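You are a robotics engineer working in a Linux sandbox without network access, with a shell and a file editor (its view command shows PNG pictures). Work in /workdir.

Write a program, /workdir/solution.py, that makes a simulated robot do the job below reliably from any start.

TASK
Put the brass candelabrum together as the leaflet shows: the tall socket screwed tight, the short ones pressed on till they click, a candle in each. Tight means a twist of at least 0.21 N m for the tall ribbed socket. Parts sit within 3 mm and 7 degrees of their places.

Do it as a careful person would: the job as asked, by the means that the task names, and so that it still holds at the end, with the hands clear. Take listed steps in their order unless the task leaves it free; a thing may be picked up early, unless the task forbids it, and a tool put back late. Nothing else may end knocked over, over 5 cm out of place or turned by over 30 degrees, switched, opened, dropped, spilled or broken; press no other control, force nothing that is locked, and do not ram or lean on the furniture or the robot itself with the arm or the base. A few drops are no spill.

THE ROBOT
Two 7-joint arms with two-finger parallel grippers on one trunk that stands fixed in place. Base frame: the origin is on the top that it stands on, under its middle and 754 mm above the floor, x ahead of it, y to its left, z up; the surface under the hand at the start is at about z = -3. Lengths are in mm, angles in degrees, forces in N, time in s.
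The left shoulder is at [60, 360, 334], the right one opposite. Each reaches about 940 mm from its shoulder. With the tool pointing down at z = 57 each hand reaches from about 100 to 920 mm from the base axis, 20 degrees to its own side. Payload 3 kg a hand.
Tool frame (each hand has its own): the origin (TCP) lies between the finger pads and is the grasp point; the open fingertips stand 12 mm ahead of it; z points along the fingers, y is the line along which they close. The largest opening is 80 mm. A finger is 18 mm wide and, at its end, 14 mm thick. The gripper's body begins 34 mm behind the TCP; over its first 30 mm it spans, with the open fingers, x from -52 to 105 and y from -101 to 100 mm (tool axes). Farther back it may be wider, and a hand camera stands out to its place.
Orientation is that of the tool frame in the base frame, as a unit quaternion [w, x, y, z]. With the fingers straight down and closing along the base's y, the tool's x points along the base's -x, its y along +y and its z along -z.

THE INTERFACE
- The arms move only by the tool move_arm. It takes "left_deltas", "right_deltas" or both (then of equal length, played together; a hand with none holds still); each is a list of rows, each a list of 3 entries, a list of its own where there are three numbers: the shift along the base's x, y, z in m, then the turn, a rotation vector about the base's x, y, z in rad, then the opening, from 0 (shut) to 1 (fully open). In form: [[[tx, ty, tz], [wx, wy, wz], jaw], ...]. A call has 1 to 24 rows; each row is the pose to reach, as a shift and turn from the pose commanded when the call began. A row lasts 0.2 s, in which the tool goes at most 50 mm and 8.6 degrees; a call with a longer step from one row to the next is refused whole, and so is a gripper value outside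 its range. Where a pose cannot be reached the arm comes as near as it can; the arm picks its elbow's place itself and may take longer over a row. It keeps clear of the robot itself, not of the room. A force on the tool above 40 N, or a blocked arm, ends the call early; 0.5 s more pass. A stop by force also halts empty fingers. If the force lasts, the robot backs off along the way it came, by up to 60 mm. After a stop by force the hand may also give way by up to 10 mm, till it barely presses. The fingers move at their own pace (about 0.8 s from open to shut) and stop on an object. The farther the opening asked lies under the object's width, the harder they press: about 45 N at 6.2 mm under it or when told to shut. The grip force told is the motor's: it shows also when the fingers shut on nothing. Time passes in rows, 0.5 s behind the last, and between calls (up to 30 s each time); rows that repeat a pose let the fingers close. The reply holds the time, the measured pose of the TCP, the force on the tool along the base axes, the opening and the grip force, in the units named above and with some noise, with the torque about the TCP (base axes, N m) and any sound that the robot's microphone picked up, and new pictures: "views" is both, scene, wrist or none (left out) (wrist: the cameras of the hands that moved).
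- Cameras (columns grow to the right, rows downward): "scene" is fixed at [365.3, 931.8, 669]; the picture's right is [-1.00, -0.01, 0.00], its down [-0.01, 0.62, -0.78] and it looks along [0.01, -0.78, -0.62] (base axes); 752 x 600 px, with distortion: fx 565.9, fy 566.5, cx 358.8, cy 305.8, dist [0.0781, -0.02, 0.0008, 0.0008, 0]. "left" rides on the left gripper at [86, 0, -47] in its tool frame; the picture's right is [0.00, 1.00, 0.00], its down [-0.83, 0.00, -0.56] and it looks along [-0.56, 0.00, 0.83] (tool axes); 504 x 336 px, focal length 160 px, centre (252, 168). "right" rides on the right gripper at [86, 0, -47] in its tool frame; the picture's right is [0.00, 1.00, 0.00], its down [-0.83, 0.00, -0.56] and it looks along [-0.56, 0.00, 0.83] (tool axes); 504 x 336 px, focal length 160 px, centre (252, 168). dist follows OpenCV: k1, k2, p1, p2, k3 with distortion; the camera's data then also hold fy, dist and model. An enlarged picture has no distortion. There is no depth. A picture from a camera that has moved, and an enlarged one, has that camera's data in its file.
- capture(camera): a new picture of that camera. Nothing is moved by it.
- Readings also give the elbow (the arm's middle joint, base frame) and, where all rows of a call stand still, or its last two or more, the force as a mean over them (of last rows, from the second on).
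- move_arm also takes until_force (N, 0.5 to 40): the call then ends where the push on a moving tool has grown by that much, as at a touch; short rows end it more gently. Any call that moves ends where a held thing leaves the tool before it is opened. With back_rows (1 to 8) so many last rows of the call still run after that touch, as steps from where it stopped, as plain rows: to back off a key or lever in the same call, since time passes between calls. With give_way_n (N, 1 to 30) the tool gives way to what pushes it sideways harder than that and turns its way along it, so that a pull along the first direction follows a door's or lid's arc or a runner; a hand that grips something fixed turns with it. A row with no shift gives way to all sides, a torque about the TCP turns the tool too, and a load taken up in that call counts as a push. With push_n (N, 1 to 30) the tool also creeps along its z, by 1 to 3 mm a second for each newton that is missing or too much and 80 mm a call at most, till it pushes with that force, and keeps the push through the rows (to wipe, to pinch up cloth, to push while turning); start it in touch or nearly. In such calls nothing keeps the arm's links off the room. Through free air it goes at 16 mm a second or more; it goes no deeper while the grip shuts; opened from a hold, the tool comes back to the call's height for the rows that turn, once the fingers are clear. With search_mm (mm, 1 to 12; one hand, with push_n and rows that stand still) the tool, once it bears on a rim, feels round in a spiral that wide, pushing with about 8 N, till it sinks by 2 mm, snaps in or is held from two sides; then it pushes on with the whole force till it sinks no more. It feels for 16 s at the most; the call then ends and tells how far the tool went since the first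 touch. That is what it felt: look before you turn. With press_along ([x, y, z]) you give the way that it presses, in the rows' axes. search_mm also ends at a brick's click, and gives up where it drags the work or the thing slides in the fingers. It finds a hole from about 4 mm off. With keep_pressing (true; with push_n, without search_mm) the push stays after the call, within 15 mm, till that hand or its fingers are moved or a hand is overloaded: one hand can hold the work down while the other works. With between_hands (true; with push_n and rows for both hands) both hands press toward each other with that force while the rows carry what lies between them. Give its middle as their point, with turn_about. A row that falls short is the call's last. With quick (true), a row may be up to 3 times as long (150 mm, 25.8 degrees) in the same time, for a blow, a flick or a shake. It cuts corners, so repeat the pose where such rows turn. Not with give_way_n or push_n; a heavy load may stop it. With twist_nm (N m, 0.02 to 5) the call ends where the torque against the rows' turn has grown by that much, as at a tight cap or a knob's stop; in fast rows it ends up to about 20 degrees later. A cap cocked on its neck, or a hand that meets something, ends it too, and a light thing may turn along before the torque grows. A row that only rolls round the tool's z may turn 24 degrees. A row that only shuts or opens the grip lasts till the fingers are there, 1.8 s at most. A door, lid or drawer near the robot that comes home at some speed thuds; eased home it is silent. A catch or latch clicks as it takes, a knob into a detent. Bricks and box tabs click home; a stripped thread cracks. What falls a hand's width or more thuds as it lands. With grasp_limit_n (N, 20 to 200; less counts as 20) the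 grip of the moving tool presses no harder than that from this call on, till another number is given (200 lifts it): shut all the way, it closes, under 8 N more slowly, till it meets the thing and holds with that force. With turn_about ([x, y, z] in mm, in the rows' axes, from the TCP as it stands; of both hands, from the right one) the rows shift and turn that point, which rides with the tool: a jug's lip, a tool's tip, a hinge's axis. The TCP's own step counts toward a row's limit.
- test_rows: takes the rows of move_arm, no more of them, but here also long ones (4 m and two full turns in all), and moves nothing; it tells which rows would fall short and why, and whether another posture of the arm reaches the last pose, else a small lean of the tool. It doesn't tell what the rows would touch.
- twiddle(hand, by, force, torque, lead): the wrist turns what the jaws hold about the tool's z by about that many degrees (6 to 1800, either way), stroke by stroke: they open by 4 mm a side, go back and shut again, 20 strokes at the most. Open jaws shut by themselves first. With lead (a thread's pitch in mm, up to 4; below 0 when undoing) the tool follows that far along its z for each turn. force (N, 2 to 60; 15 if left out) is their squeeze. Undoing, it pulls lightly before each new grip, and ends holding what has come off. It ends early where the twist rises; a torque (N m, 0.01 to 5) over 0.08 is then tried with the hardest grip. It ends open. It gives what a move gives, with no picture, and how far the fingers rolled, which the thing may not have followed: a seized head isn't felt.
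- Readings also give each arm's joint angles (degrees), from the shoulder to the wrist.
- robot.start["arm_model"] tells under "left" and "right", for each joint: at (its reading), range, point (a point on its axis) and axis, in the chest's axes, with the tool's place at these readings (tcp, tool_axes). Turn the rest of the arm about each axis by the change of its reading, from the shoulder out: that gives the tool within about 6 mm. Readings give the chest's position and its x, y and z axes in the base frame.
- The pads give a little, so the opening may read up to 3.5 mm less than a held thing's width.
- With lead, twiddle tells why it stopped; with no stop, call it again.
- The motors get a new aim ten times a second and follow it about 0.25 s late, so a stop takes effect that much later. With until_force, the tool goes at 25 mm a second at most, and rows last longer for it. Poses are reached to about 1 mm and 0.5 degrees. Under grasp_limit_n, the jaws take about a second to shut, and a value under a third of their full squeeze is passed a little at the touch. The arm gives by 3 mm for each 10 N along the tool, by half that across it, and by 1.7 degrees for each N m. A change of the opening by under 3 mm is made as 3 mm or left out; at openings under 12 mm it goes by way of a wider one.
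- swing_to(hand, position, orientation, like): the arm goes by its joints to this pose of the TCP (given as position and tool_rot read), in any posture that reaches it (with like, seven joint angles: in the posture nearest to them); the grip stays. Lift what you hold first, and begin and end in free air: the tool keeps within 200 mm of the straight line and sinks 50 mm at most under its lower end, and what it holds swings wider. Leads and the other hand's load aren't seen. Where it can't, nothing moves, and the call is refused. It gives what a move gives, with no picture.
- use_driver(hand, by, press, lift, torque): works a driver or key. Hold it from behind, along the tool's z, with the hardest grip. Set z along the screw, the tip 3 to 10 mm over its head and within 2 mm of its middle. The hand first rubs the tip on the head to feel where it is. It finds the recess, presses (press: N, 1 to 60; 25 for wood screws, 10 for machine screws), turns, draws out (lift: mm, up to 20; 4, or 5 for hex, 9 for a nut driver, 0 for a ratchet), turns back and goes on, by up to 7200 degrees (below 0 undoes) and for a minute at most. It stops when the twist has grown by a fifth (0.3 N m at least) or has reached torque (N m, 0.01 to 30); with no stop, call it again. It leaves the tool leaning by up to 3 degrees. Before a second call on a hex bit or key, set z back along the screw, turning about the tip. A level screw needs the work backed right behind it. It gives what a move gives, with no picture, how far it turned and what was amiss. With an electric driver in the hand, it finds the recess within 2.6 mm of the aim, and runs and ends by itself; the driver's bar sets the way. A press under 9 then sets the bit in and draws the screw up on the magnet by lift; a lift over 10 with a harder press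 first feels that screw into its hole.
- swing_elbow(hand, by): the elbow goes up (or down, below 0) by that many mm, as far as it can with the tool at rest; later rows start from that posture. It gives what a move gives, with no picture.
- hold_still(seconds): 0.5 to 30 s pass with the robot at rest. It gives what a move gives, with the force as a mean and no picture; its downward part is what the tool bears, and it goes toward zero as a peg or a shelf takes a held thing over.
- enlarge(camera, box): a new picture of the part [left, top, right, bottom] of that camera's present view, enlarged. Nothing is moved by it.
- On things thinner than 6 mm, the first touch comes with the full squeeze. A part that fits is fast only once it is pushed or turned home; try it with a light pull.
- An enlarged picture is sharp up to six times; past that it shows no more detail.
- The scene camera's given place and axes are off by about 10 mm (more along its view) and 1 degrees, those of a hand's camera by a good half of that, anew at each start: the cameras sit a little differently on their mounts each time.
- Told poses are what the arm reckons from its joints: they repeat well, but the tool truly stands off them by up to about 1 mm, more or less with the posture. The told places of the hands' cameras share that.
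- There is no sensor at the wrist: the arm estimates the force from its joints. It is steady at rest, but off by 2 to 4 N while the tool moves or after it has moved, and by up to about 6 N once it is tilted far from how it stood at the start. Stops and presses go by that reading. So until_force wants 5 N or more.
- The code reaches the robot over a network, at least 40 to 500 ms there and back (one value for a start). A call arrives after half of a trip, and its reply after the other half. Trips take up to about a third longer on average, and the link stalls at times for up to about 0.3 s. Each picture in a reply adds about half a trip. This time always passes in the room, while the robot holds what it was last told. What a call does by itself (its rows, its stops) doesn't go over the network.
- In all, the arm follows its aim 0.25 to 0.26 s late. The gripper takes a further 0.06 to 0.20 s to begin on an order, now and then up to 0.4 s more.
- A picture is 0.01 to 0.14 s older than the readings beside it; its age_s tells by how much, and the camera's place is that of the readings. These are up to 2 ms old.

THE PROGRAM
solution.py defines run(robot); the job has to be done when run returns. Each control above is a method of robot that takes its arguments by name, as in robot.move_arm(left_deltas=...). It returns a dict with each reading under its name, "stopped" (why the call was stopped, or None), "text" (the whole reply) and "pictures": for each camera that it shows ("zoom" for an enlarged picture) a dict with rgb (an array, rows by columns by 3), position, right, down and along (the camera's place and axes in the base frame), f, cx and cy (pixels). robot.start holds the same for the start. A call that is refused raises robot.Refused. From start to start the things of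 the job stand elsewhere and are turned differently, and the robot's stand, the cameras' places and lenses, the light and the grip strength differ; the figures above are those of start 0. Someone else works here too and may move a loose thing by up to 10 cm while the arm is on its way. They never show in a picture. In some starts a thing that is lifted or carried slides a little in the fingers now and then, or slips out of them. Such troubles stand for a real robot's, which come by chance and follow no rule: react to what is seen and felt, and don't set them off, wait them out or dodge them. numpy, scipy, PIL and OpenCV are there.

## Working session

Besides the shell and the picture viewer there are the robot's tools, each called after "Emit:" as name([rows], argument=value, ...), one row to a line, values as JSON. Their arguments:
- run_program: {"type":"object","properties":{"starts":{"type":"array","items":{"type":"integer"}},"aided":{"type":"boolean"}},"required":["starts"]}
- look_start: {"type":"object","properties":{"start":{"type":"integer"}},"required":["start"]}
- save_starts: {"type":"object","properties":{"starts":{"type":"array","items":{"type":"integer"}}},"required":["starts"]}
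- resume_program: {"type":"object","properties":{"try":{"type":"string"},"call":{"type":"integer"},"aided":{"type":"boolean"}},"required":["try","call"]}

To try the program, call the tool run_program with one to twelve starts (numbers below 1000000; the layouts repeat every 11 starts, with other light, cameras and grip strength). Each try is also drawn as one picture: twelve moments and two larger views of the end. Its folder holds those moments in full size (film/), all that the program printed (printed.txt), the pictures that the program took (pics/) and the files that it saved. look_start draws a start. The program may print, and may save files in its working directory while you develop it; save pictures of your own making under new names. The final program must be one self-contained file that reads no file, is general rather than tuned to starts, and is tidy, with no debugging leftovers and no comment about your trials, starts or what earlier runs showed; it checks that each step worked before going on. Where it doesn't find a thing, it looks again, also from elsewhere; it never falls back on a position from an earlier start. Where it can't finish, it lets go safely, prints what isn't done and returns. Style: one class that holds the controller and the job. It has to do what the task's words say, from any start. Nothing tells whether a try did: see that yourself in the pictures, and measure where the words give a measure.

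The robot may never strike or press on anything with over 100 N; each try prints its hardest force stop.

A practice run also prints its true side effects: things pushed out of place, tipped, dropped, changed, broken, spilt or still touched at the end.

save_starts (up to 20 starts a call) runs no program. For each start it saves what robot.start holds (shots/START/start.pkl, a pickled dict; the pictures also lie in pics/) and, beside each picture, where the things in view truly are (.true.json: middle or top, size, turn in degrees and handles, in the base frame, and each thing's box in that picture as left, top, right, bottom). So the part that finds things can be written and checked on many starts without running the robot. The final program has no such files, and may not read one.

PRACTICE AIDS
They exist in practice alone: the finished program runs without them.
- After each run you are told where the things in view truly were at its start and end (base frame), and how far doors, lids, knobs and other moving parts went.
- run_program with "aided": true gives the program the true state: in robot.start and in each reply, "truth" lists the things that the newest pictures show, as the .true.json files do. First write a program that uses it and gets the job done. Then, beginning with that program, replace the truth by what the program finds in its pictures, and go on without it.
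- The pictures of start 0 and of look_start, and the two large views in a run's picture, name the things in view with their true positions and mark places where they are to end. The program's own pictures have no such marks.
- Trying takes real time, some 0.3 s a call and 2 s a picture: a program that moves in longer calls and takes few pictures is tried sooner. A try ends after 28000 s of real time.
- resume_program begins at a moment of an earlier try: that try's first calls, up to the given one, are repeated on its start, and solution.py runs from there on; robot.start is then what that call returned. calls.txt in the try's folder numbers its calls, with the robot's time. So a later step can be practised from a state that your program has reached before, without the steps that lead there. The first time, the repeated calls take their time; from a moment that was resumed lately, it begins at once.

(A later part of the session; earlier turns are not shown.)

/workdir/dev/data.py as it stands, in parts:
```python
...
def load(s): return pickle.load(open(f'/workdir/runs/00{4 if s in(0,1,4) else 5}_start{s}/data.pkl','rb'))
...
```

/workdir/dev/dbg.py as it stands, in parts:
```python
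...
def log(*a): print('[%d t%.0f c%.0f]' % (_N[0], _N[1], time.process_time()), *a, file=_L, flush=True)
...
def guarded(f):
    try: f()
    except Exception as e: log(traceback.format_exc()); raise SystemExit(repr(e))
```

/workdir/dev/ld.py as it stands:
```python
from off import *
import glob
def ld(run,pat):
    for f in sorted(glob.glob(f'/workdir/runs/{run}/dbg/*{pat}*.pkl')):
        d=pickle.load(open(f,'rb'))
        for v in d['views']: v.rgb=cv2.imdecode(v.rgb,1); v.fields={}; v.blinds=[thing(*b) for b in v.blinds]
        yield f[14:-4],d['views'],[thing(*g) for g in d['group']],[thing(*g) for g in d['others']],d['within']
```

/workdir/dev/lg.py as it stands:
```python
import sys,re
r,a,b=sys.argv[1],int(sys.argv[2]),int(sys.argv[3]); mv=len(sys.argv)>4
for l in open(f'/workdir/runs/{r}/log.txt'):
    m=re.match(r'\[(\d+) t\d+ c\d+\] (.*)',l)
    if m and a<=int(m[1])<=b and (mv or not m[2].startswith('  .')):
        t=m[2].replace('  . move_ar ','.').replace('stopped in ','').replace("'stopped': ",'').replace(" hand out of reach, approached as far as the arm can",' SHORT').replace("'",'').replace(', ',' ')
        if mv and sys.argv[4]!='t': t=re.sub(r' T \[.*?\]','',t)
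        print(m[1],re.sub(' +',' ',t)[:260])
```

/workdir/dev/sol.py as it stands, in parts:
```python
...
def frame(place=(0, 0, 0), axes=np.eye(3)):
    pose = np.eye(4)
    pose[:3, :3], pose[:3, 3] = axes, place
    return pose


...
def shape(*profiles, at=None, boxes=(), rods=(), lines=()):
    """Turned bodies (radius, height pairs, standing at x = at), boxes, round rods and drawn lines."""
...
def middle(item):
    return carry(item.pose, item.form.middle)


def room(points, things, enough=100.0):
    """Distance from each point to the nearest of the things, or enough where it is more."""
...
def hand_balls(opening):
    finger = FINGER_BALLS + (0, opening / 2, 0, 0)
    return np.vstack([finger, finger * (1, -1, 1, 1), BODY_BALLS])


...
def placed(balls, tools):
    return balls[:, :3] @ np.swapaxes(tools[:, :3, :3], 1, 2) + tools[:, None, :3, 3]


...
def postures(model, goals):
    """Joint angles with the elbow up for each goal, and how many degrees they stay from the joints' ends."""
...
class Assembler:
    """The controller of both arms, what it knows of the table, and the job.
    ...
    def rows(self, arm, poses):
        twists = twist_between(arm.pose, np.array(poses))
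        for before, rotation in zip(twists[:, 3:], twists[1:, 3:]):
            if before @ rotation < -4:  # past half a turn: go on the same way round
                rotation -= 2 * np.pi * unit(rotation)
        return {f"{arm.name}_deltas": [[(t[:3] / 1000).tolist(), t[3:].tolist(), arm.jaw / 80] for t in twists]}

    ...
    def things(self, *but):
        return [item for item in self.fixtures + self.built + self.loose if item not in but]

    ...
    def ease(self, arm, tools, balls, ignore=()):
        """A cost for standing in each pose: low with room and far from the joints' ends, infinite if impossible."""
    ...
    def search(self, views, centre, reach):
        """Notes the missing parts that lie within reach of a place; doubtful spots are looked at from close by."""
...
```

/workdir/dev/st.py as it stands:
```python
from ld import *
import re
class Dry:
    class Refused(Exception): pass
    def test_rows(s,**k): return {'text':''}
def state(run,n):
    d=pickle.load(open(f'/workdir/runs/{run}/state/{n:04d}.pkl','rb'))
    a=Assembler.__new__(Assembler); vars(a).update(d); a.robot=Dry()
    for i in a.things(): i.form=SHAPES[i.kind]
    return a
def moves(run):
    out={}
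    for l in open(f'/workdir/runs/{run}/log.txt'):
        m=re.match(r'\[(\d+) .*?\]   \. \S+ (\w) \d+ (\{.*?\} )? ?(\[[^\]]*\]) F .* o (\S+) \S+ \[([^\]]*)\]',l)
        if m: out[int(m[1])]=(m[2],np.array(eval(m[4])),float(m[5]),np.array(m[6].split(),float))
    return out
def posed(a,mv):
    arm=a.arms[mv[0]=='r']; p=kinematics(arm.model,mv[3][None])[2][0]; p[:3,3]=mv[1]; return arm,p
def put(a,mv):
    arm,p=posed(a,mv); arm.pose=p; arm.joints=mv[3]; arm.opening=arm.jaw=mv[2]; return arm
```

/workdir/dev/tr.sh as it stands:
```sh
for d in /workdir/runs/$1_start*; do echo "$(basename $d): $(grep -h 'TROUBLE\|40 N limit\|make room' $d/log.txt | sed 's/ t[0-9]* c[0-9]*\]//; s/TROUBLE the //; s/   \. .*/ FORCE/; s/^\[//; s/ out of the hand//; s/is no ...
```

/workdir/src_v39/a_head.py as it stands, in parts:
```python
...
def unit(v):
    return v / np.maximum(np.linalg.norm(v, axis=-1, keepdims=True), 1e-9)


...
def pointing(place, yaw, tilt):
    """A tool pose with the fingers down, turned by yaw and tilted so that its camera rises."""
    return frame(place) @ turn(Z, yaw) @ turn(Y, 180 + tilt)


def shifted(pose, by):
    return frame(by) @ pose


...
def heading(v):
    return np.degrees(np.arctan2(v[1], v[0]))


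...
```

View /workdir/runs/039_start48/film.png

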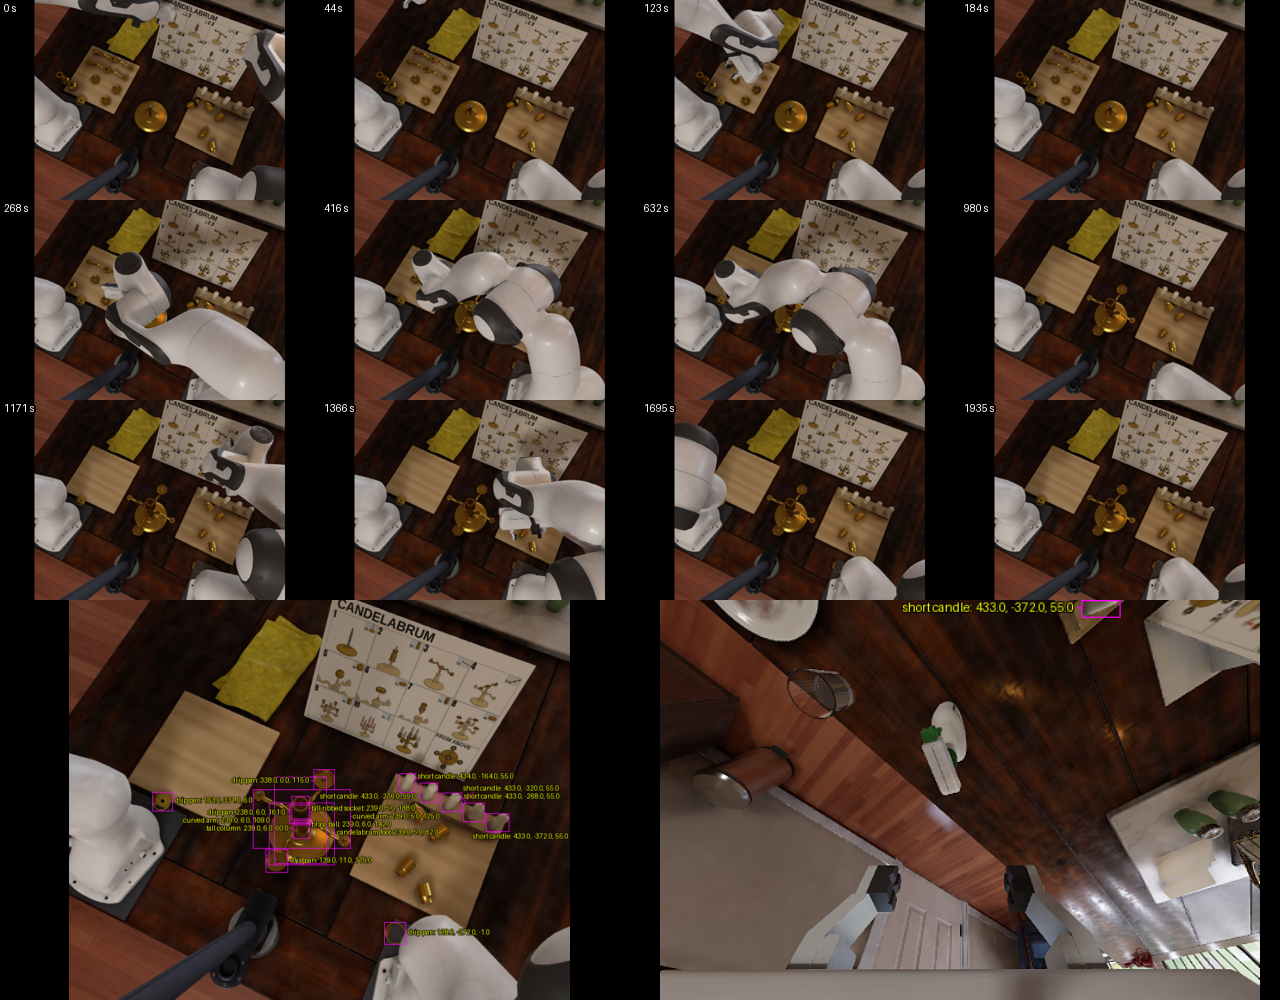

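```bash
cd /workdir; grep -n "arm guard\|arm base\|\"post\"" src/*.py | cut -c1-220; grep -n "def hand_balls" -B12 -A12 src/*.py | cut -d- -f3- | cut -c1-160; grep -n '"pan"' src/b_shapes.py; grep -l "\[12[0-9].*-27[0-9]" runs/0*/log.txt | tr '\n' ' '
```

```text
src/b_shapes.py:50:    "arm base": shape([(0, 0), (78, 0), (78, 45), (64, 140), (64, 334), (0, 334)],
src/b_shapes.py:52:    "arm guard": shape([(0, 0), (96, 0), (96, 334), (0, 334)]),
src/b_shapes.py:53:    "post": shape([(0, 0), (57, 0), (57, 50), (46, 85), (0, 85)], boxes=[box((-135, -34, 78), (77, 34, 111))],
src/f_control.py:17:        self.fixtures = [thing("post", np.eye(4))]
src/f_control.py:19:                          for arm in self.arms for kind in ("arm base", "arm guard")]
src/i_search.py:3:        return [item for item in self.things(*but) if item.kind not in FLAT + ("clutter", "arm guard")]
                         ((4, 8), (10.5, 8), (4, 3), (10.5, 3), (4, -2), (11, -3), (14.5, -9), (18.5, -15), (22, -21))]
                        + [(x, 19, -29, 9) for x in (-3, 3)])
BODY_BALLS = np.array([(0, y, -49, 19) for y in np.linspace(-88, 88, 17)]
                      + [(x, y, -40, 8) for x in (-10, 10) for y in (-7, 0, 7)]
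                      + [(0, y, z, 27) for y in np.linspace(-80, 80, 7) for z in (-64, -84)]
                      + [(-38, y, z, 20) for y in (-8, 8) for z in (-62, -82)]
                      + [(x, y, z, 15) for x, z in ((86, -57), (95, -70)) for y in (-9, 9)]
                      + [(72, 0, -84, 16), (50, 0, -96, 16)]
                      + [(x, y, -126, 24) for x in (-14, 14) for y in (-70, 70)]
                      + [(0, 0, z, 56) for z in (-135, -170, -205, -245)])


src/d_arms.py:17:def hand_balls(opening):
    finger = FINGER_BALLS + (0, opening / 2, 0, 0)
    return np.vstack([finger, finger * (1, -1, 1, 1), BODY_BALLS])


def load_balls(kind, grip):
    """Balls round a held part, in the tool's frame."""
    form = SHAPES[kind]
    radius = form.half.min()
    centres = lattice(form.half - radius, max(form.half.max() - radius, 1) / np.ceil(form.half.max() / radius))
    if kind == "pan":
        centres = centres[np.linalg.norm(centres, axis=1) < form.radius - 3]
    return np.c_[carry(grip, centres + form.middle), np.full(len(centres), 1.3 * radius)]
39:    "pan": shape([(4.45, 0), (22, 0), (22, 9), (20, 9), (20, 3), (4.45, 3), (4.45, 0)]),
runs/027_start24/log.txt runs/027_start26/log.txt runs/039_start48/log.txt runs/039_start49/log.txt 
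```

```bash
cd /workdir; python3 - <<'E'
import json,glob,numpy as np
for f in sorted(glob.glob('/workdir/shots/*/pics/*scene*.true.json'),key=lambda f:(int(f.split('/')[3])%11,int(f.split('/')[3]))):
    s=int(f.split('/')[3]); T={}
    for g in glob.glob('/workdir/shots/%d/pics/*.true.json'%s):
        for t in json.load(open(g))['things']: T[tuple(t['centre'])]=t
    foot=[t for t in T.values() if 'foot' in t['name']][0]
    near=[(t['name'].split()[-1],int(min(np.hypot(t['centre'][0]-60,abs(t['centre'][1])-360),999)),t['tilt']) for t in T.values() if np.hypot(t['centre'][0]-60,abs(t['centre'][1])-360)<140]
    print(s%11,s,foot['centre'][:2],near)
E
```

```text
0 0 [377.0, 104.0] [('pan', 123, 0)]
0 11 [377.0, 104.0] [('pan', 123, 0)]
1 1 [217.0, 102.0] []
1 12 [217.0, 102.0] []
2 2 [234.0, 93.0] []
2 13 [234.0, 93.0] []
3 3 [296.0, 114.0] []
3 14 [296.0, 114.0] []
4 4 [239.0, 5.0] [('pan', 107, 20), ('pan', 111, 0)]
4 15 [238.0, 105.0] [('pan', 123, 20)]
5 5 [365.0, 78.0] []
5 16 [365.0, 78.0] []
6 6 [230.0, 119.0] [('pan', 138, 0), ('pan', 132, 0)]
6 17 [230.0, 119.0] [('pan', 138, 0), ('pan', 132, 0)]
7 7 [250.0, 138.0] [('pan', 126, 0)]
7 18 [250.0, 138.0] [('pan', 118, 0), ('pan', 126, 0)]
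8 8 [263.0, 109.0] []
8 19 [263.0, 109.0] []
9 9 [379.0, 152.0] []
10 10 [261.0, 119.0] [('pan', 133, 0)]
```

```bash
cd /workdir; grep -n "def pointing" -A5 src/a_head.py; sed -n 1,5p src/d_arms.py; cat > dev/t_x.py <<'E'
def run(robot):
    a = Assembler(robot)
    import re
    base = np.array((60, -360, 0)); out = unit(np.array((68, 88, 0.)))
    def go():
      for arm in a.arms:
        for jaw in (0, 60):
          arm.jaw = jaw
          for tilt in (-70, -50, -30, 0, 30, 50, 70):
            res = []
            for dy in (-40, -20, 0, 20, 40):
                yaw = heading(out) + dy + (180 if tilt >= 0 else 0)
                t = pointing((0, 0, 0), yaw, tilt)
                if t[:3, 2] @ out > 0.01: t = pointing((0, 0, 0), yaw + 180, tilt)
                rs = np.arange(164, 104, -3)
                poses = [shifted(t, base + 330 * out + 250 * Z), shifted(t, base + 250 * out + 60 * Z)] + [shifted(t, base + r * out + 15 * Z) for r in rs]
                r = robot.test_rows(**a.rows(arm, poses))
                k = [v for key, v in r.items() if 'would fall short' in key]
                if k:
                    n = int(re.search(r'row (\d+)', k[0])[1]) - 3
                    res.append(('%d' % rs[n] if n >= 0 else 'x') + ('b' if "robot's body" in k[0] else 'o'))
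                    if dy == 0 and tilt in (-30, 50) and not jaw: log('R', k[0][-260:])
                else: res.append('ok')
            log('R', arm.name, jaw, tilt, res)
    guarded(go)
E
python3 build.py dev/dbg.py dev/t_x.py
```

```text
44:def pointing(place, yaw, tilt):
45-    """A tool pose with the fingers down, turned by yaw and tilted so that its camera rises."""
46-    return frame(place) @ turn(Z, yaw) @ turn(Y, 180 + tilt)
47-
48-
49-def shifted(pose, by):
# -------------------------------------------------------------------------------------- arms
# For keeping clear of things, a hand and an arm are balls (x, y, z, radius), their margin included.

FINGER_BALLS = np.array([(x, y, z, 4) for x in (-5.5, 0, 5.5) for y, z in
                         ((4, 8), (10.5, 8), (4, 3), (10.5, 3), (4, -2), (11, -3), (14.5, -9), (18.5, -15), (22, -21))]
```

Emit:
run_program(starts=[48], aided=true)

```text
start 48: the program ran to its end; ended at 11 s after 140 calls; force stops 0; side effects: none; picture: runs/040_start48/film.png
truly, at the start (base frame, mm): candelabrum foot middle [239.0, 5.0, 82.0], turned -3.0 degrees; tall column middle [217.0, 455.0, 30.0], turned 132.0 degrees; brass ball middle [206.0, 398.0, 20.0], turned -90.0 degrees; curved arm middle [412.0, 300.0, 19.0], turned -90.0 degrees; curved arm middle [350.0, 299.0, 19.0], turned -90.0 degrees; drip pan middle [281.0, 324.0, 9.0], turned -90.0 degrees; short candle middle [434.0, -164.0, 55.0], turned -90.0 degrees; drip pan middle [280.0, 208.0, 9.0], turned 74.0 degrees; short candle middle [433.0, -216.0, 55.0], turned -90.0 degrees; drip pan middle [163.0, 331.0, 6.0], turned 140.0 degrees; short candle middle [433.0, -268.0, 55.0], turned -90.0 degrees; drip pan middle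 [209.0, 226.0, 9.0], turned 60.0 degrees; short candle middle [433.0, -320.0, 55.0], turned -90.0 degrees; drip pan middle [128.0, -272.0, -1.0], turned -15.0 degrees; short candle middle [433.0, -372.0, 55.0], turned -90.0 degrees; tall ribbed socket middle [372.0, -146.0, 21.0], turned 145.0 degrees
truly, at the end (base frame, mm): candelabrum foot middle [239.0, 5.0, 82.0], turned -3.0 degrees; tall column middle [217.0, 455.0, 30.0], turned 132.0 degrees; brass ball middle [206.0, 398.0, 20.0], turned -90.0 degrees; curved arm middle [412.0, 300.0, 19.0], turned -90.0 degrees; curved arm middle [350.0, 299.0, 19.0], turned -90.0 degrees; drip pan middle [281.0, 324.0, 9.0], turned -90.0 degrees; short candle middle [434.0, -164.0, 55.0], turned -90.0 degrees; drip pan middle [280.0, 208.0, 9.0], turned 74.0 degrees; short candle middle [433.0, -216.0, 55.0], turned -90.0 degrees; drip pan middle [163.0, 331.0, 6.0], turned 140.0 degrees; short candle middle [433.0, -268.0, 55.0], turned -90.0 degrees; drip pan middle [209.0, 226.0, 9.0], turned 60.0 degrees; short candle middle [433.0, -320.0, 55.0], turned -90.0 degrees; drip pan middle [128.0, -272.0, -1.0], turned -15.0 degrees; short candle middle [433.0, -372.0, 55.0], turned -90.0 degrees; tall ribbed socket middle [372.0, -146.0, 21.0], turned 145.0 degrees
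```

```bash
cd /workdir; grep "\] R " runs/040_start48/log.txt | cut -d' ' -f5- | tr -d "',"; tail -1 runs/040_start48/log.txt | cut -c1-200
```

```text
left 0 -70 [107b ok ok ok 137o]
left 0 -50 [122b ok ok ok 119b]
row 16 17 18 19 20 21 22 (row 16: the arm would meet the robots body; short by 3.0 mm and 0.0 degrees; no clear posture reaches the last pose from here; it does with the tool turned by [-28.0 -2.0 11.0] degrees about the base axes)
left 0 -30 [128b 128b 125b 128b 128b]
left 0 0 [164b 155b 152b 155b 152b]
left 0 30 [149b 161b 161b 161b 149b]
row 16 17 18 19 20 21 22 (row 16: the arm would meet the robots body; short by 4.0 mm and 0.0 degrees; no clear posture reaches the last pose from here; it does with the tool turned by [-12.0 9.0 0.0] degrees about the base axes)
left 0 50 [128b 128b 125b 128b 125b]
left 0 70 [107b ok ok ok 137o]
left 60 -70 [107b ok ok ok 137o]
left 60 -50 [122b ok ok ok 119b]
left 60 -30 [128b 128b 125b 128b 128b]
left 60 0 [164b 155b 152b 155b 152b]
left 60 30 [149b 161b 161b 161b 149b]
left 60 50 [128b 128b 125b 128b 125b]
left 60 70 [107b ok ok ok 137o]
right 0 -70 [xb xb xb xb xb]
right 0 -50 [xb xb xb xb xb]
0 11 12 13 14 15 16 17 18 19 20 21 22 (row 1: the arm would meet the robots body; short by 36.0 mm and 14.0 degrees; no clear posture reaches the last pose from here; it does with the tool turned by [-28.0 -2.0 11.0] degrees about the base axes)
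right 0 -30 [xb xb xb xb 128b]
right 0 0 [xb xb xo 155b 164b]
right 0 30 [149b 164b 161b 161b 149b]
row 16 17 18 19 20 21 22 (row 16: the arm would meet the robots body; short by 4.0 mm and 0.0 degrees; no clear posture reaches the last pose from here; it does with the tool turned by [-12.0 9.0 0.0] degrees about the base axes)
right 0 50 [125b 128b 125b 128b 125b]
right 0 70 [107b ok ok ok 107b]
right 60 -70 [xb xb xb xb xb]
right 60 -50 [xb xb xb xb xb]
right 60 -30 [xb xb xb xb 128b]
right 60 0 [xb xb xo 155b 164b]
right 60 30 [149b 164b 161b 161b 149b]
right 60 50 [125b 128b 125b 128b 125b]
right 60 70 [107b ok ok ok 107b]
[0 t0 c1] R right 60 70 ['107b', 'ok', 'ok', 'ok', '107b']
```

```bash
cd /workdir/dev; cat > t20.py <<'E'
from st import *
import sys
a=state('039_start48',636)
print([(i.kind,middle(i).round().tolist()) for i in a.loose if i.kind!='candle'])
def why(arm,t,item,ig=()):
    balls=hand_balls(0); c=placed(balls,t[None])[0]
    g=[((room(c,[o],60)-balls[:,3]).min(),o.kind) for o in a.things(item) if o.kind not in ig]
    if min(g)[0]<=1: return min(g)[1].split()[-1][:2]
    j,sp=postures(arm.model,t[None])
    if sp[0]<=2: return 'J '
    return '++' if np.isfinite(a.ease(arm,t[None],balls,[item])[0]) else 'A '
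for item in [i for i in a.loose if i.kind=='pan']:
    b=np.array((60,360*np.sign(middle(item)[1]),middle(item)[2])); step=unit(middle(item)-b); print(item.pose[:3,2].round(2),heading(step))
    top=middle(item)+4.5*Z+17*step+17*Z*(-item.pose[:3,2]@step)
    for arm in a.arms:
        print(arm.name)
        for tilt in (-39,-36,-33,-30,48,51,54,57,60,65,70):
            row=[]
            for dy in range(-60,61,15):
                t=pointing(top,heading(step)+dy+180*(tilt<0),tilt)@frame((9*np.sign(tilt),0,-12))
                w=[why(arm,m,item) for m in (t,t@frame(-25*Z),frame(35*step-5*Z)@t)]
                row.append(next((x+str(k) for k,x in enumerate(w) if x!='++'),'+++'))
            print('%4d'%tilt,*row)
E
python3 t20.py
```

```text
[('short socket', [262.0, -238.0, 20.0]), ('short socket', [364.0, -275.0, 20.0]), ('short socket', [392.0, -214.0, 20.0]), ('short socket', [228.0, -293.0, 20.0]), ('pan', [128.0, -271.0, -0.0]), ('pan', [436.0, -235.0, 9.0])]
[0. 0. 1.] 52.73200747631079
left
 -39 gu0 so0 so0 tr0 tr0 tr0 ta0 ta0 gu0
 -36 gu0 so0 so0 tr0 tr0 tr2 A 0 A 0 gu0
 -33 gu0 so0 so0 tr0 tr0 tr2 A 2 A 0 gu0
 -30 gu0 so0 so0 tr2 tr2 tr2 +++ gu0 gu0
  48 gu0 so2 so2 so0 ar0 ar0 J 0 J 0 gu0
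  51 so0 so0 so0 so0 ar0 ar0 J 0 J 0 gu0
  54 so0 so0 so0 so0 ar0 ar0 J 0 J 0 gu0
  57 so0 so0 so0 so0 ar0 ar0 pa0 po0 po0
  60 so0 so0 so0 so0 ar0 ar0 pa0 po0 po0
  65 so0 so0 tr0 so0 ar0 ar0 pa0 po0 po0
  70 tr0 so0 tr0 so0 ar0 ar0 pa0 pa0 po0
right
 -39 gu0 so0 so0 tr0 tr0 tr0 ta0 ta0 gu0
 -36 gu0 so0 so0 tr0 tr0 J 0 J 0 J 0 gu0
 -33 gu0 so0 so0 tr0 tr0 J 0 J 0 J 0 gu0
 -30 gu0 so0 so0 J 0 J 0 J 0 J 0 gu0 gu0
  48 gu0 so2 so2 so0 ar0 ar0 ar2 +++ gu0
  51 so0 so0 so0 so0 ar0 ar0 ar2 pa2 gu0
  54 so0 so0 so0 so0 ar0 ar0 pa2 pa2 gu0
  57 so0 so0 so0 so0 ar0 ar0 pa0 po0 po0
  60 so0 so0 so0 so0 ar0 ar0 pa0 po0 po0
  65 so0 so0 tr0 so0 ar0 ar0 pa0 po0 po0
  70 tr0 so0 tr0 so0 ar0 ar0 pa0 pa0 po0
[ 0. -0. -1.] 18.43037848831891
left
 -39 ca0 ro0 ro0 ro0 ro0 ro0 ca0 ca0 ca0
 -36 ca0 ro0 ro0 ro0 ro0 ro0 ca0 ca0 ca0
 -33 ca0 ro0 ro0 ro0 ro0 ro0 ca0 ca0 ca0
 -30 ca0 ro0 ro0 ro0 ro0 ca0 ca0 ca0 ca0
  48 ca0 ro0 ro0 ro0 ro0 ro0 ca0 ca0 ca0
  51 ro0 ro0 ro0 ro0 ro0 ro0 ro0 ca0 ca0
  54 ro0 ro0 ro0 ro0 ro0 ro0 ro0 ca0 ca0
  57 ro0 ro0 ro0 ro0 ro0 ro0 ro0 ro0 ca0
  60 ro0 ro0 ro0 ro0 ro0 ro0 ro0 ro0 ca0
  65 ro0 ro0 ro0 ro0 ro0 ro0 ro0 ro0 ca0
  70 ro0 ro0 ro0 ro0 ro0 ro0 ro0 ro0 ca0
right
 -39 ca0 ro0 ro0 ro0 ro0 ro0 ca0 ca0 ca0
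 -36 ca0 ro0 ro0 ro0 ro0 ro0 ca0 ca0 ca0
 -33 ca0 ro0 ro0 ro0 ro0 ro0 ca0 ca0 ca0
 -30 ca0 ro0 ro0 ro0 ro0 ca0 ca0 ca0 ca0
  48 ca0 ro0 ro0 ro0 ro0 ro0 ca0 ca0 ca0
  51 ro0 ro0 ro0 ro0 ro0 ro0 ro0 ca0 ca0
  54 ro0 ro0 ro0 ro0 ro0 ro0 ro0 ca0 ca0
  57 ro0 ro0 ro0 ro0 ro0 ro0 ro0 ro0 ca0
  60 ro0 ro0 ro0 ro0 ro0 ro0 ro0 ro0 ca0
  65 ro0 ro0 ro0 ro0 ro0 ro0 ro0 ro0 ca0
  70 ro0 ro0 ro0 ro0 ro0 ro0 ro0 ro0 ca0
```

Emit:
save_starts(starts=[110,111,112,113,114,115,116,117,118,119,120,121,122,123,124,125,126,127,128,129])

```text
shots/110: start.pkl, pics/000_scene.true.json, pics/000_right.true.json, pics/000_left.true.json
start 111: the simulator could not run this start; take another
shots/112: start.pkl, pics/000_scene.true.json, pics/000_right.true.json, pics/000_left.true.json
shots/113: start.pkl, pics/000_scene.true.json, pics/000_right.true.json, pics/000_left.true.json
shots/114: start.pkl, pics/000_scene.true.json, pics/000_right.true.json, pics/000_left.true.json
shots/115: start.pkl, pics/000_scene.true.json, pics/000_right.true.json, pics/000_left.true.json
shots/116: start.pkl, pics/000_scene.true.json, pics/000_right.true.json, pics/000_left.true.json
shots/117: start.pkl, pics/000_scene.true.json, pics/000_right.true.json, pics/000_left.true.json
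shots/118: start.pkl, pics/000_scene.true.json, pics/000_right.true.json, pics/000_left.true.json
shots/119: start.pkl, pics/000_scene.true.json, pics/000_right.true.json, pics/000_left.true.json
shots/120: start.pkl, pics/000_scene.true.json, pics/000_right.true.json, pics/000_left.true.json
shots/121: start.pkl, pics/000_scene.true.json, pics/000_right.true.json, pics/000_left.true.json
shots/122: start.pkl, pics/000_scene.true.json, pics/000_right.true.json, pics/000_left.true.json
shots/123: start.pkl, pics/000_scene.true.json, pics/000_right.true.json, pics/000_left.true.json
shots/124: start.pkl, pics/000_scene.true.json, pics/000_right.true.json, pics/000_left.true.json
shots/125: start.pkl, pics/000_scene.true.json, pics/000_right.true.json, pics/000_left.true.json
shots/126: start.pkl, pics/000_scene.true.json, pics/000_right.true.json, pics/000_left.true.json
shots/127: start.pkl, pics/000_scene.true.json, pics/000_right.true.json, pics/000_left.true.json
shots/128: start.pkl, pics/000_scene.true.json, pics/000_right.true.json, pics/000_left.true.json
shots/129: start.pkl, pics/000_scene.true.json, pics/000_right.true.json, pics/000_left.true.json
```

```bash
cd /workdir; sed -n 30,60p src/b_shapes.py; cat src/h_survey.py
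```

```text
    "foot": shape([(0, 0), (74.6, 0), (74.6, 9.7), (63, 14), (31, 20), (21.8, 30), (0, 30)],
                  [(0, 149), (4.9, 149), (3.9, 158), (3.9, 173.3), (3, 175), (0, 175)],
                  boxes=[box((-5, -5, 30), (5, 5, 150))]),
    "column": shape([(7.6, 0), (18.8, 0), (18.8, 5), (12.8, 9), (17.4, 23), (17.4, 35), (10.9, 60.5), (16, 65),
                     (16, 70), (7.6, 70), (7.6, 0)]),
    "arm": shape([(5.3, 0), (16, 0), (16, 16), (5.3, 16)], BOSS, BOSS, at=(0, -100, 100),
                 rods=[(a * (s, 1, 1), b * (s, 1, 1), 4.5) for a, b in zip(TUBE, TUBE[1:]) for s in (-1, 1)],
                 lines=list(zip(SQUARE_HOLE, np.roll(SQUARE_HOLE, 1, 0)))),
    "ball": shape([(7.6, 0), (13, 0), (18.4, 7.4), (18.4, 22.6), (13, 30), (7.6, 30), (7.6, 0)]),
    "pan": shape([(4.45, 0), (22, 0), (22, 9), (20, 9), (20, 3), (4.45, 3), (4.45, 0)]),
    "tall socket": shape(NECK + [(16.6, 14), (16.6, 30), (15, 30), (15, 56), (12.1, 56), (11, 52), (11, 32), (0, 32)]),
    "short socket": shape(NECK + [(15, 40), (12.1, 40), (11, 36), (11, 16), (0, 16)]),
    "candle": shape(CANDLE),
    "tray": shape(boxes=[box((-134.6, -134.6, 0), (134.6, 134.6, 10))]),
    "rack": shape(boxes=[RACK, box((-130, -20, 0), (-120, 20, 20)), box((120, -20, 0), (130, 20, 20))]),
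    "full rack": shape(*[CANDLE] * 5, at=RACK_HOLES, boxes=[RACK]),
    "leaflet": shape(boxes=[box((0, -210, 0), (2, 210, 297), turn(Y, 31))]),
    "leaflet room": shape(boxes=[box((-4, -215, 0), (150, 215, 312), turn(Y, 28.5))]),
    "table": shape(boxes=[box((-500, -1200, -60), (1300, 1200, 0))]),
    "clutter": shape(boxes=[box((-600, -300, 0), (600, 300, 310))]),
    "arm base": shape([(0, 0), (78, 0), (78, 45), (64, 140), (64, 334), (0, 334)],
                      boxes=[box((-155, -97, 0), (15, 97, 25)), box((-155, -82, 0), (0, 82, 60))]),
    "arm guard": shape([(0, 0), (96, 0), (96, 334), (0, 334)]),
    "post": shape([(0, 0), (57, 0), (57, 50), (46, 85), (0, 85)], boxes=[box((-135, -34, 78), (77, 34, 111))],
                  rods=[(107 * Z, 900 * Z - 200 * X, 25)]),
    "finger": shape(boxes=[box((-9.5, 0, -5.5), (9.5, 15, 12)), box((-10.5, 11, -36), (10.5, 27, -20)),
                           box((-10, 3, -32), (10, 12, -7), turn(X, 30)), box((-16, -45, -90), (16, 100, -33))]),
    "finger edges": shape(lines=[((8.8, 0.5, -5.5), (8.8, 8.5, -5.5)), ((-8.8, 0.5, -5.4), (-8.8, 7.5, -5.4)),
                                 ((8.8, 9.1, -5.5), (8.8, 9.4, 7.5)), ((8.7, 14.2, -5.5), (8.7, 14.2, 7.5)),
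                                 ((8, 8.1, -5.5), (-8.8, 8.1, -5.5)), ((8.7, 15.6, -5.6), (9.3, 25.4, -22)),
                                 ((8.7, 8.3, -5.7), (9.3, 17.5, -22.2))]),
    def find_furniture(self, wide, near):
        """Finds the cameras' true mounts, the trays, the foot, the rack and the leaflet."""
        for view in near:
            view.marks, view.blinds = [thing("finger edges", finger.pose) for finger in view.blinds], []
            offsets = lattice((24, 24, 24), 2)
            best = offsets[match(view.marks, [view], (), offsets, 1.5).argmax()]
            view.arm.mount = inverse(view.told) @ shifted(view.told, -best)
            log("coarse mount", view.arm.mount[:3, 3])  #D
        for view in wide + near:
            view.pose = view.told @ view.arm.mount

        def best(kind, places, yaws, reach, grain):
            guesses = [thing(kind, place @ turn(Z, yaw)) for place in places for yaw in yaws]
            return best_matches(guesses, wide, (), lattice(reach, grain), grain)[0]

        trays = [best("tray", [frame((310, y, -4))], range(-45, 45, 4), (150, 200, 0), 8) for y in (350, -200)]
        self.foot = best("foot", [frame((300, 70, -4))], [0], (200, 250, 0), 5)
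        align(wide, near, trays + [self.foot], (14, 9, 5))
        log("coarse", [(t.score, t.pose[:3, 3], heading(t.pose[:3, 0])) for t in trays + [self.foot]])  #D
        align(wide, near, trays + [self.foot], (3, 2))
        level = self.foot.pose[2, 3]
        sides = [tray.pose @ turn(Z, yaw) @ frame((0, 100, 11)) for tray in trays for yaw in (0, 90, 180, 270)]
        rack = best("full rack", sides, (-3, 0, 3), (40, 40, 0), 3)
        leaflet = best("leaflet", [frame((520, 0, level))], range(-45, 46, 3), (150, 200, 0), 8)
        for item in (rack, leaflet):
            fit([item], wide, (), (10, 5, 2), (8, 8, 1), (0, 0, 3))
        for tray, side in zip(trays, (1, -1)):
            tray.pose[2, 3] += 0.8  # its rounded edges show lower than its top
            self.fixtures.append(thing("clutter", tray.pose @ frame(side * (SHAPES["tray"].radius + 510) * Y)))
        self.trays, self.built = trays, [self.foot]
        self.fixtures += trays + [thing("table", frame(level * Z)), thing("rack", rack.pose),
                                  thing("leaflet room", leaflet.pose)]
        candles = [thing("candle", rack.pose @ frame(x * X)) for x in RACK_HOLES]
        self.loose = [candle for candle in candles if fit([candle], wide, candles + self.screens()) > 0.45]
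        show("furniture", wide[1::3], trays + [self.foot, rack, leaflet])  #D

    def survey(self):
        """Looks over the table with both hands and finds everything on it."""
        unknown = [thing("clutter", frame((600, y, 0))) for y in (-600, 0, 600)]
        self.fixtures += unknown
        wide, near = [], []
        for arm in self.arms:
            arm.jaw = 40.0
            self.glide(arm, shifted(arm.pose, (400 - arm.pose[2, 3]) * Z), 40)
        for arm in self.arms[::-1]:
            wide += self.overlook(arm, STATIONS)
            near.append(self.look(arm, arm.pose[:3, 3], 100))
        self.rest(self.arms[0])
        self.find_furniture(wide, near)
        self.fixtures = [item for item in self.fixtures if item not in unknown]
        self.persist(self.search, wide, *WORK_AREA)
```

Emit:
save_starts(starts=[130,131,132,133,134,135,136,137,138,139,140,141,142,143,144,145,146,147,148,149])

```text
shots/130: start.pkl, pics/000_scene.true.json, pics/000_right.true.json, pics/000_left.true.json
shots/131: start.pkl, pics/000_scene.true.json, pics/000_right.true.json, pics/000_left.true.json
shots/132: start.pkl, pics/000_scene.true.json, pics/000_right.true.json, pics/000_left.true.json
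shots/133: start.pkl, pics/000_scene.true.json, pics/000_right.true.json, pics/000_left.true.json
shots/134: start.pkl, pics/000_scene.true.json, pics/000_right.true.json, pics/000_left.true.json
shots/135: start.pkl, pics/000_scene.true.json, pics/000_right.true.json, pics/000_left.true.json
shots/136: start.pkl, pics/000_scene.true.json, pics/000_right.true.json, pics/000_left.true.json
shots/137: start.pkl, pics/000_scene.true.json, pics/000_right.true.json, pics/000_left.true.json
shots/138: start.pkl, pics/000_scene.true.json, pics/000_right.true.json, pics/000_left.true.json
shots/139: start.pkl, pics/000_scene.true.json, pics/000_right.true.json, pics/000_left.true.json
shots/140: start.pkl, pics/000_scene.true.json, pics/000_right.true.json, pics/000_left.true.json
shots/141: start.pkl, pics/000_scene.true.json, pics/000_right.true.json, pics/000_left.true.json
shots/142: start.pkl, pics/000_scene.true.json, pics/000_right.true.json, pics/000_left.true.json
shots/143: start.pkl, pics/000_scene.true.json, pics/000_right.true.json, pics/000_left.true.json
shots/144: start.pkl, pics/000_scene.true.json, pics/000_right.true.json, pics/000_left.true.json
shots/145: start.pkl, pics/000_scene.true.json, pics/000_right.true.json, pics/000_left.true.json
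shots/146: start.pkl, pics/000_scene.true.json, pics/000_right.true.json, pics/000_left.true.json
shots/147: start.pkl, pics/000_scene.true.json, pics/000_right.true.json, pics/000_left.true.json
shots/148: start.pkl, pics/000_scene.true.json, pics/000_right.true.json, pics/000_left.true.json
shots/149: start.pkl, pics/000_scene.true.json, pics/000_right.true.json, pics/000_left.true.json
```

```bash
cd /workdir; cat > dev/var.py <<'E'
import json,glob,numpy as np,collections
V=collections.defaultdict(list); N={}
for f in glob.glob('/workdir/shots/*/pics/*scene*.true.json'):
    s=int(f.split('/')[3]); T={}
    for g in glob.glob('/workdir/shots/%d/pics/*.true.json'%s):
        for t in json.load(open(g))['things']: T[tuple(t['centre'])]=t
    foot=[t for t in T.values() if 'foot' in t['name']][0]
    k=(s%11,int(round(foot['centre'][0]/5)*5),int(round(foot['centre'][1]/5)*5))
    k=next((q for q in V if q[0]==k[0] and abs(q[1]-k[1])+abs(q[2]-k[2])<=10),k)
    V[k].append(s)
    N.setdefault(k,set()).update((t['name'].split()[-1],int(np.hypot(t['centre'][0]-60,abs(t['centre'][1])-360)//3*3),t['tilt']) for t in T.values() if np.hypot(t['centre'][0]-60,abs(t['centre'][1])-360)<135)
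for k in sorted(V): print(k,sorted(V[k]),*sorted(N[k]))
E
python3 dev/var.py
```

```text
(0, 375, 105) [0, 11, 110, 121, 132, 143] ('pan', 123, 0)
(1, 215, 100) [1, 12, 122, 133, 144]
(2, 225, -5) [134]
(2, 235, 95) [2, 13, 112, 123, 145]
(3, 295, 115) [3, 14, 113, 124, 135, 146]
(4, 240, 5) [4, 125, 136] ('pan', 105, 20) ('pan', 111, 0)
(4, 240, 105) [15, 114, 147] ('pan', 123, 20)
(5, 365, 80) [5, 16, 115, 126, 137, 148]
(6, 230, 120) [6, 17, 116, 127, 138, 149] ('pan', 132, 0)
(7, 250, 140) [7, 18, 117, 128, 139] ('pan', 117, 0) ('pan', 126, 0)
(8, 265, 110) [8, 19, 118, 129, 140]
(9, 380, 150) [9, 119, 130, 141]
(10, 260, 120) [10, 120, 131, 142] ('pan', 132, 0)
```

```bash
cd /workdir; python3 dev/lg.py 039_start49 218 233 m | cut -c1-200; grep "identify.* arm " runs/039_start49/log.txt | sed 's/ t[0-9]* c[0-9]*//' | tr -s ' ' | awk '$4+0>0 || 1' | grep "\[5[0-9][0-9]\.[0-9]* [23]" | head -12 | cut -c1-150; ls runs/039_start49/film
```

```text
219 .r 24 [454.3 -635.5 411.0] F [0.6 0.2 3.0] o 41.0 0.1 [ 5 -18 -36 122 -11 73 12] 
220 .r 1 [430.6 -660.4 419.7] F [-0.7 -0.3 1.1] o 41.0 0.0 [ 3 -19 -37 122 -12 74 11] 
222 .l 15 [516.2 326.2 100.0] F [-1.7 -0.4 1.3] o 40.6 0.1 [ 0 11 4 146 -2 23 58] 
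224 .l 6 {until_force: 12} [475.8 357.2 54.7] F [0.2 -1.1 0.8] o 40.6 0.1 [ -2 15 2 152 -2 13 54] 
225 refit [ 0.34 2.02 -0.87 -0. -0. -0.11]
226 .l 1 [476.6 359.0 54.5] F [-0.5 -1.0 0.5] o 40.6 0.0 [ -2 15 2 152 -2 14 54] 
227 .l 10 {until_force: 8} [476.6 359.1 15.2] F [-1.7 -1.5 1.4] o 40.6 0.0 [ -1 23 1 150 -2 7 55] 
228 .l 3 [476.5 359.1 15.4] F [-1.8 -1.2 1.5] o 32.2 28.1 [ -1 23 1 150 -2 7 55] 
229 .l 3 [475.7 358.9 34.6] F [-2.2 -1.4 -3.2] o 32.2 28.1 [ -2 19 1 151 -2 10 54] 
229 bring 10.2 [365.33 78. 142.21] [ 0. 0. -1.] [-0.74 -0.67 -0. ]
231 .l 12 [491.4 275.8 132.0] F [-1.3 -0.7 -0.1] o 0.0 18.9 [ 6 4 5 149 -2 27 63] {row 4 (left hand): the held thing left the tool}
231 TROUBLE the arm slipped out of the hand
231 ===== trouble
232 .l 3 [490.7 275.9 151.8] F [-1.2 -1.0 -0.1] o 0.0 19.1 [ 6 1 5 149 -1 30 62] 
[61] identify [548. 258. -1.26] arm 0.17 [550.7 241.8 5.75] [0. 0. 1.] False
[284] identify [509.4 281.8 -1.26] arm 0.17 [520.2 281.8 5.75] [0. 0. 1.] False
[284] identify [533.4 233.8 -1.26] arm 0.16 [517.2 250. 5.75] [0. 0. 1.] False
[284] identify [542.4 392.8 -1.26] arm 0.20 [526.2 376.6 5.75] [0. 0. 1.] False
[284] identify [539.4 356.8 -1.26] arm 0.19 [528.6 337.9 5.75] [0. 0. 1.] False
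[284] identify [584.4 266.8 -1.26] arm 0.16 [565.5 272.2 5.75] [0. 0. 1.] False
[284] identify [596.4 362.8 -1.26] arm 0.17 [593.7 362.8 5.75] [0. 0. 1.] False
[284] identify [608.4 389.8 -1.26] arm 0.17 [589.5 387.1 5.75] [0. 0. 1.] False
[284] identify [596.4 332.8 -1.26] arm 0.17 [582.9 322. 5.75] [0. 0. 1.] False
[378] identify [545. 399. -1.26] arm 0.19 [542.3 393.6 5.75] [0. 0. 1.] False
[378] identify [545. 399. -1.26] arm 0.25 [531.5 390.9 19.57] [ 0.43 -0.07 0.9 ] True
[387] identify [509. 279. -1.26] arm 0.19 [514.4 281.7 5.75] [0. 0. 1.] False
00_0s.png
01_76s.png
02_255s.png
03_496s.png
04_915s.png
05_1408s.png
06_1947s.png
07_3008s.png
08_3526s.png
09_4113s.png
10_5051s.png
11_5844s.png
```

```bash
cd /workdir; ls runs/039_start49/dbg | grep "^03[78].*jpg"; python3 - <<'E'
import cv2,glob,numpy as np
a=cv2.imread('/workdir/runs/039_start49/film/11_5844s.png')
f=sorted(glob.glob('/workdir/runs/039_start49/dbg/0387*doubt.jpg'))[0]
b=cv2.imread(f); b=cv2.resize(b,(a.shape[1],int(b.shape[0]*a.shape[1]/b.shape[1])))
cv2.imwrite('/workdir/v/a.png',np.vstack([a,b]))
E
```

```text
0378_028_doubt.jpg
0387_029_doubt.jpg
```

View /workdir/v/a.png

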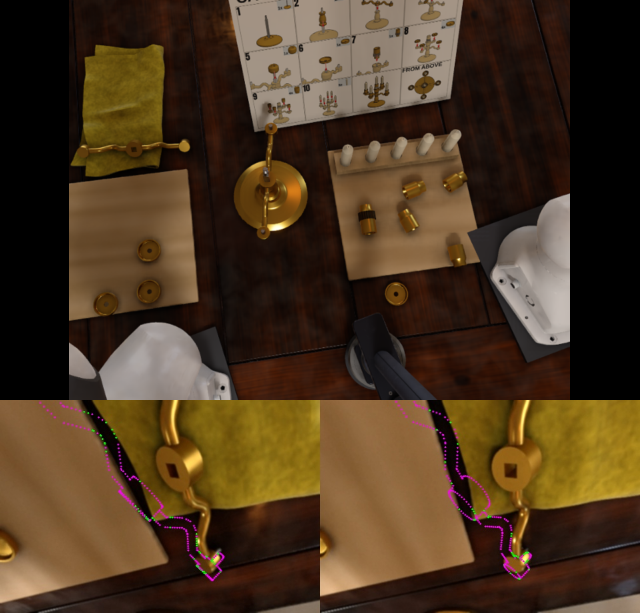

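```bash
cd /workdir; grep -h "TROUBLE.*slipped" runs/0{14,17,26,27,34,39}_*/log.txt | sed 's/.*TROUBLE the //; s/ slipped.*//' | sort | uniq -c; sed -n 20,29p src/b_shapes.py; python3 dev/lg.py 039_start54 140 168 m | grep -v identify | cut -c1-215; grep -n "def match" -A22 src/c_vision.py | cut -d- -f2-; grep -n "def blobs" -A22 src/c_vision.py | cut -d- -f2-
```

```text
      2 arm
      1 ball
      4 column
      8 pan
      5 short socket
      2 tall socket


TUBE = np.array([(16, 0, 8), (27, 0, 8.5), (41, 0, 21), (48, 0, 23.3), (55, 0, 21), (70, 0, 9), (88, 0, 9)])
SQUARE_HOLE = np.array([(5.3, 5.3, 16), (-5.3, 5.3, 16), (-5.3, -5.3, 16), (5.3, -5.3, 16)])
BOSS = [(0, 2), (11.9, 2), (11.9, 16), (3.9, 16), (3.9, 27), (2.85, 29.5), (0, 29.5)]
NECK = [(0, 13), (4.25, 13), (4.25, 0), (12, 0), (12, 8), (15, 14)]
CANDLE = [(0, 0), (10.35, 0), (10.35, 88), (3, 100), (0, 100)]
RACK_HOLES = (-104, -52, 0, 52, 104)
RACK = box((-130, -20, 20), (130, 20, 23))
SHAPES = {
141 .l 12 [431.1 660.1 419.7] F [-0.2 1.1 -0.7] o 40.0 0.1 [-19 -16 -18 122 -5 73 5] 
143 .r 21 [366.4 -114.1 151.1] F [1.3 -0.1 2.2] o 40.0 0.1 [ 21 6 12 139 16 62 21] 
145 .r 3 [366.7 -82.5 151.1] F [1.0 -0.8 2.5] o 40.0 0.0 [ 22 8 13 136 17 62 24] 
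148 .r 6 [366.7 -145.7 151.4] F [0.4 0.0 0.8] o 40.0 0.1 [ 19 4 10 142 16 62 18] 
150 .r 3 [366.0 -114.0 151.3] F [2.1 -1.0 2.0] o 40.0 0.1 [ 20 6 12 140 16 62 21] 
150 doubt [ 332. -114. 15.42] 0.52
152 .r 9 [358.5 -47.8 150.7] F [0.6 -0.6 1.1] o 40.0 0.1 [ 29 14 20 128 -11 69 -4] 
154 .r 3 [330.3 -32.6 150.5] F [-1.3 -0.5 2.5] o 40.0 0.1 [ 31 14 21 129 -9 69 -1] 
157 .r 6 [386.6 -63.6 151.0] F [-0.5 1.6 2.0] o 40.0 0.1 [ 28 15 18 126 -12 70 -6] 
159 .r 3 [358.8 -47.5 150.6] F [2.2 -0.8 2.9] o 40.0 0.0 [ 29 14 20 128 -11 69 -4] 
159 doubt [341. -78. 15.42] 0.51
161 .r 20 [489.1 -382.1 207.2] F [-0.2 -0.5 8.2] o 40.0 0.1 [ 11 -8 -18 148 20 42 -113] {row 20 (right hand): the force on the tool passed its limit at 58 N (the readings are from after the stop)}
161 TROUBLE row 20 (right hand): the force on the tool passed its limit at 58 N (the readings are from after the stop); the commanded pose is now the measured one
161 ===== trouble
162 .r 3 [488.2 -386.9 226.4] F [1.0 0.5 1.6] o 40.0 0.1 [ 10 -11 -18 148 18 45 -111] 
164 .r 5 [491.7 -390.5 204.0] F [-0.6 -1.5 7.3] o 40.0 0.1 [ 9 -9 -17 152 25 34 -96] {row 5 (right hand): the force on the tool passed its limit at 56 N (the readings are from after the stop)}
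164 TROUBLE row 5 (right hand): the force on the tool passed its limit at 56 N (the readings are from after the stop); the commanded pose is now the measured one
164 ===== trouble
165 .r 3 [488.9 -395.8 223.4] F [0.0 1.5 0.5] o 40.0 0.1 [ 8 -12 -16 152 21 37 -93] 
167 .r 12 [603.5 -448.9 169.8] F [0.2 0.0 1.8] o 40.0 0.0 [ 3 21 -14 114 11 60 -168] 
47:def match(group, views, others, offsets, grain):
    """For each offset of a group of things, how well its edges run along steps about grain mm wide."""
    total, count = np.zeros(len(offsets)), 10
    for item, view in product(group, views):
        step = max(2 * grain, np.linalg.norm(item.form.half) / 20)
        points, _, normals = visible_edges(item, view, others, step)
        if len(points):
            shrink = max(1, round(grain * view.f / np.mean((points - view.pose[:3, 3]) @ view.pose[:3, 2])))
            across = np.exp(-2j * np.arctan2(normals @ view.pose[:3, 1], normals @ view.pose[:3, 0]))
            for some in np.array_split(np.arange(len(offsets)), 1 + len(offsets) * len(points) // 100000):
                u, v, inside = project(view, points + offsets[some, None])
                rows, columns = ((w * inside / shrink).astype(int) for w in (v + 0.5, u + 0.5))
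                total[some] += (edge_field(view, shrink)[rows, columns] * inside @ across).real
            count += len(points)
    return total / count


def best_matches(guesses, views, others, offsets, grain):
    """The guessed things, each at its best offset, from the best match down."""
    for item in guesses:
        scores = match([item], views, others, offsets, grain)
        item.pose, item.score = shifted(item.pose, offsets[scores.argmax()]), scores.max()
    return sorted(guesses, key=lambda item: -item.score)
191:def blobs(views, grid, screens, white):
    """Places on a grid (3 mm cells) where the views agree on a small brass or white patch, the plainest first."""
    total, count = np.zeros((2, *grid.shape[:2]))
    for view in views:
        seen = project(view, grid)[2]
        seen[seen] = ~hidden(grid[seen], view.pose[:3, 3], screens + view.blinds)
        red, green, blue = np.moveaxis(colours(view, grid), 2, 0)
        brass = (green - blue) / (green + blue + 25) - np.maximum((red - green) / (red + green + 10) - 0.25, 0)
        total += seen * (1.5 * blue / (blue + 120) if white else brass)
        count += seen
    tint = ndimage.gaussian_filter(total / np.maximum(count, 1), 2.5)
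    tint /= np.maximum(ndimage.gaussian_filter(np.minimum(count, 1), 2.5), 0.7)
    tint -= ndimage.grey_opening(tint, 21)
    peaks = np.argwhere((tint == ndimage.maximum_filter(tint, 7)) & (tint > 0.04))
    return sorted(((tint[i, j], grid[i, j]) for i, j in peaks), key=lambda peak: -peak[0])
```

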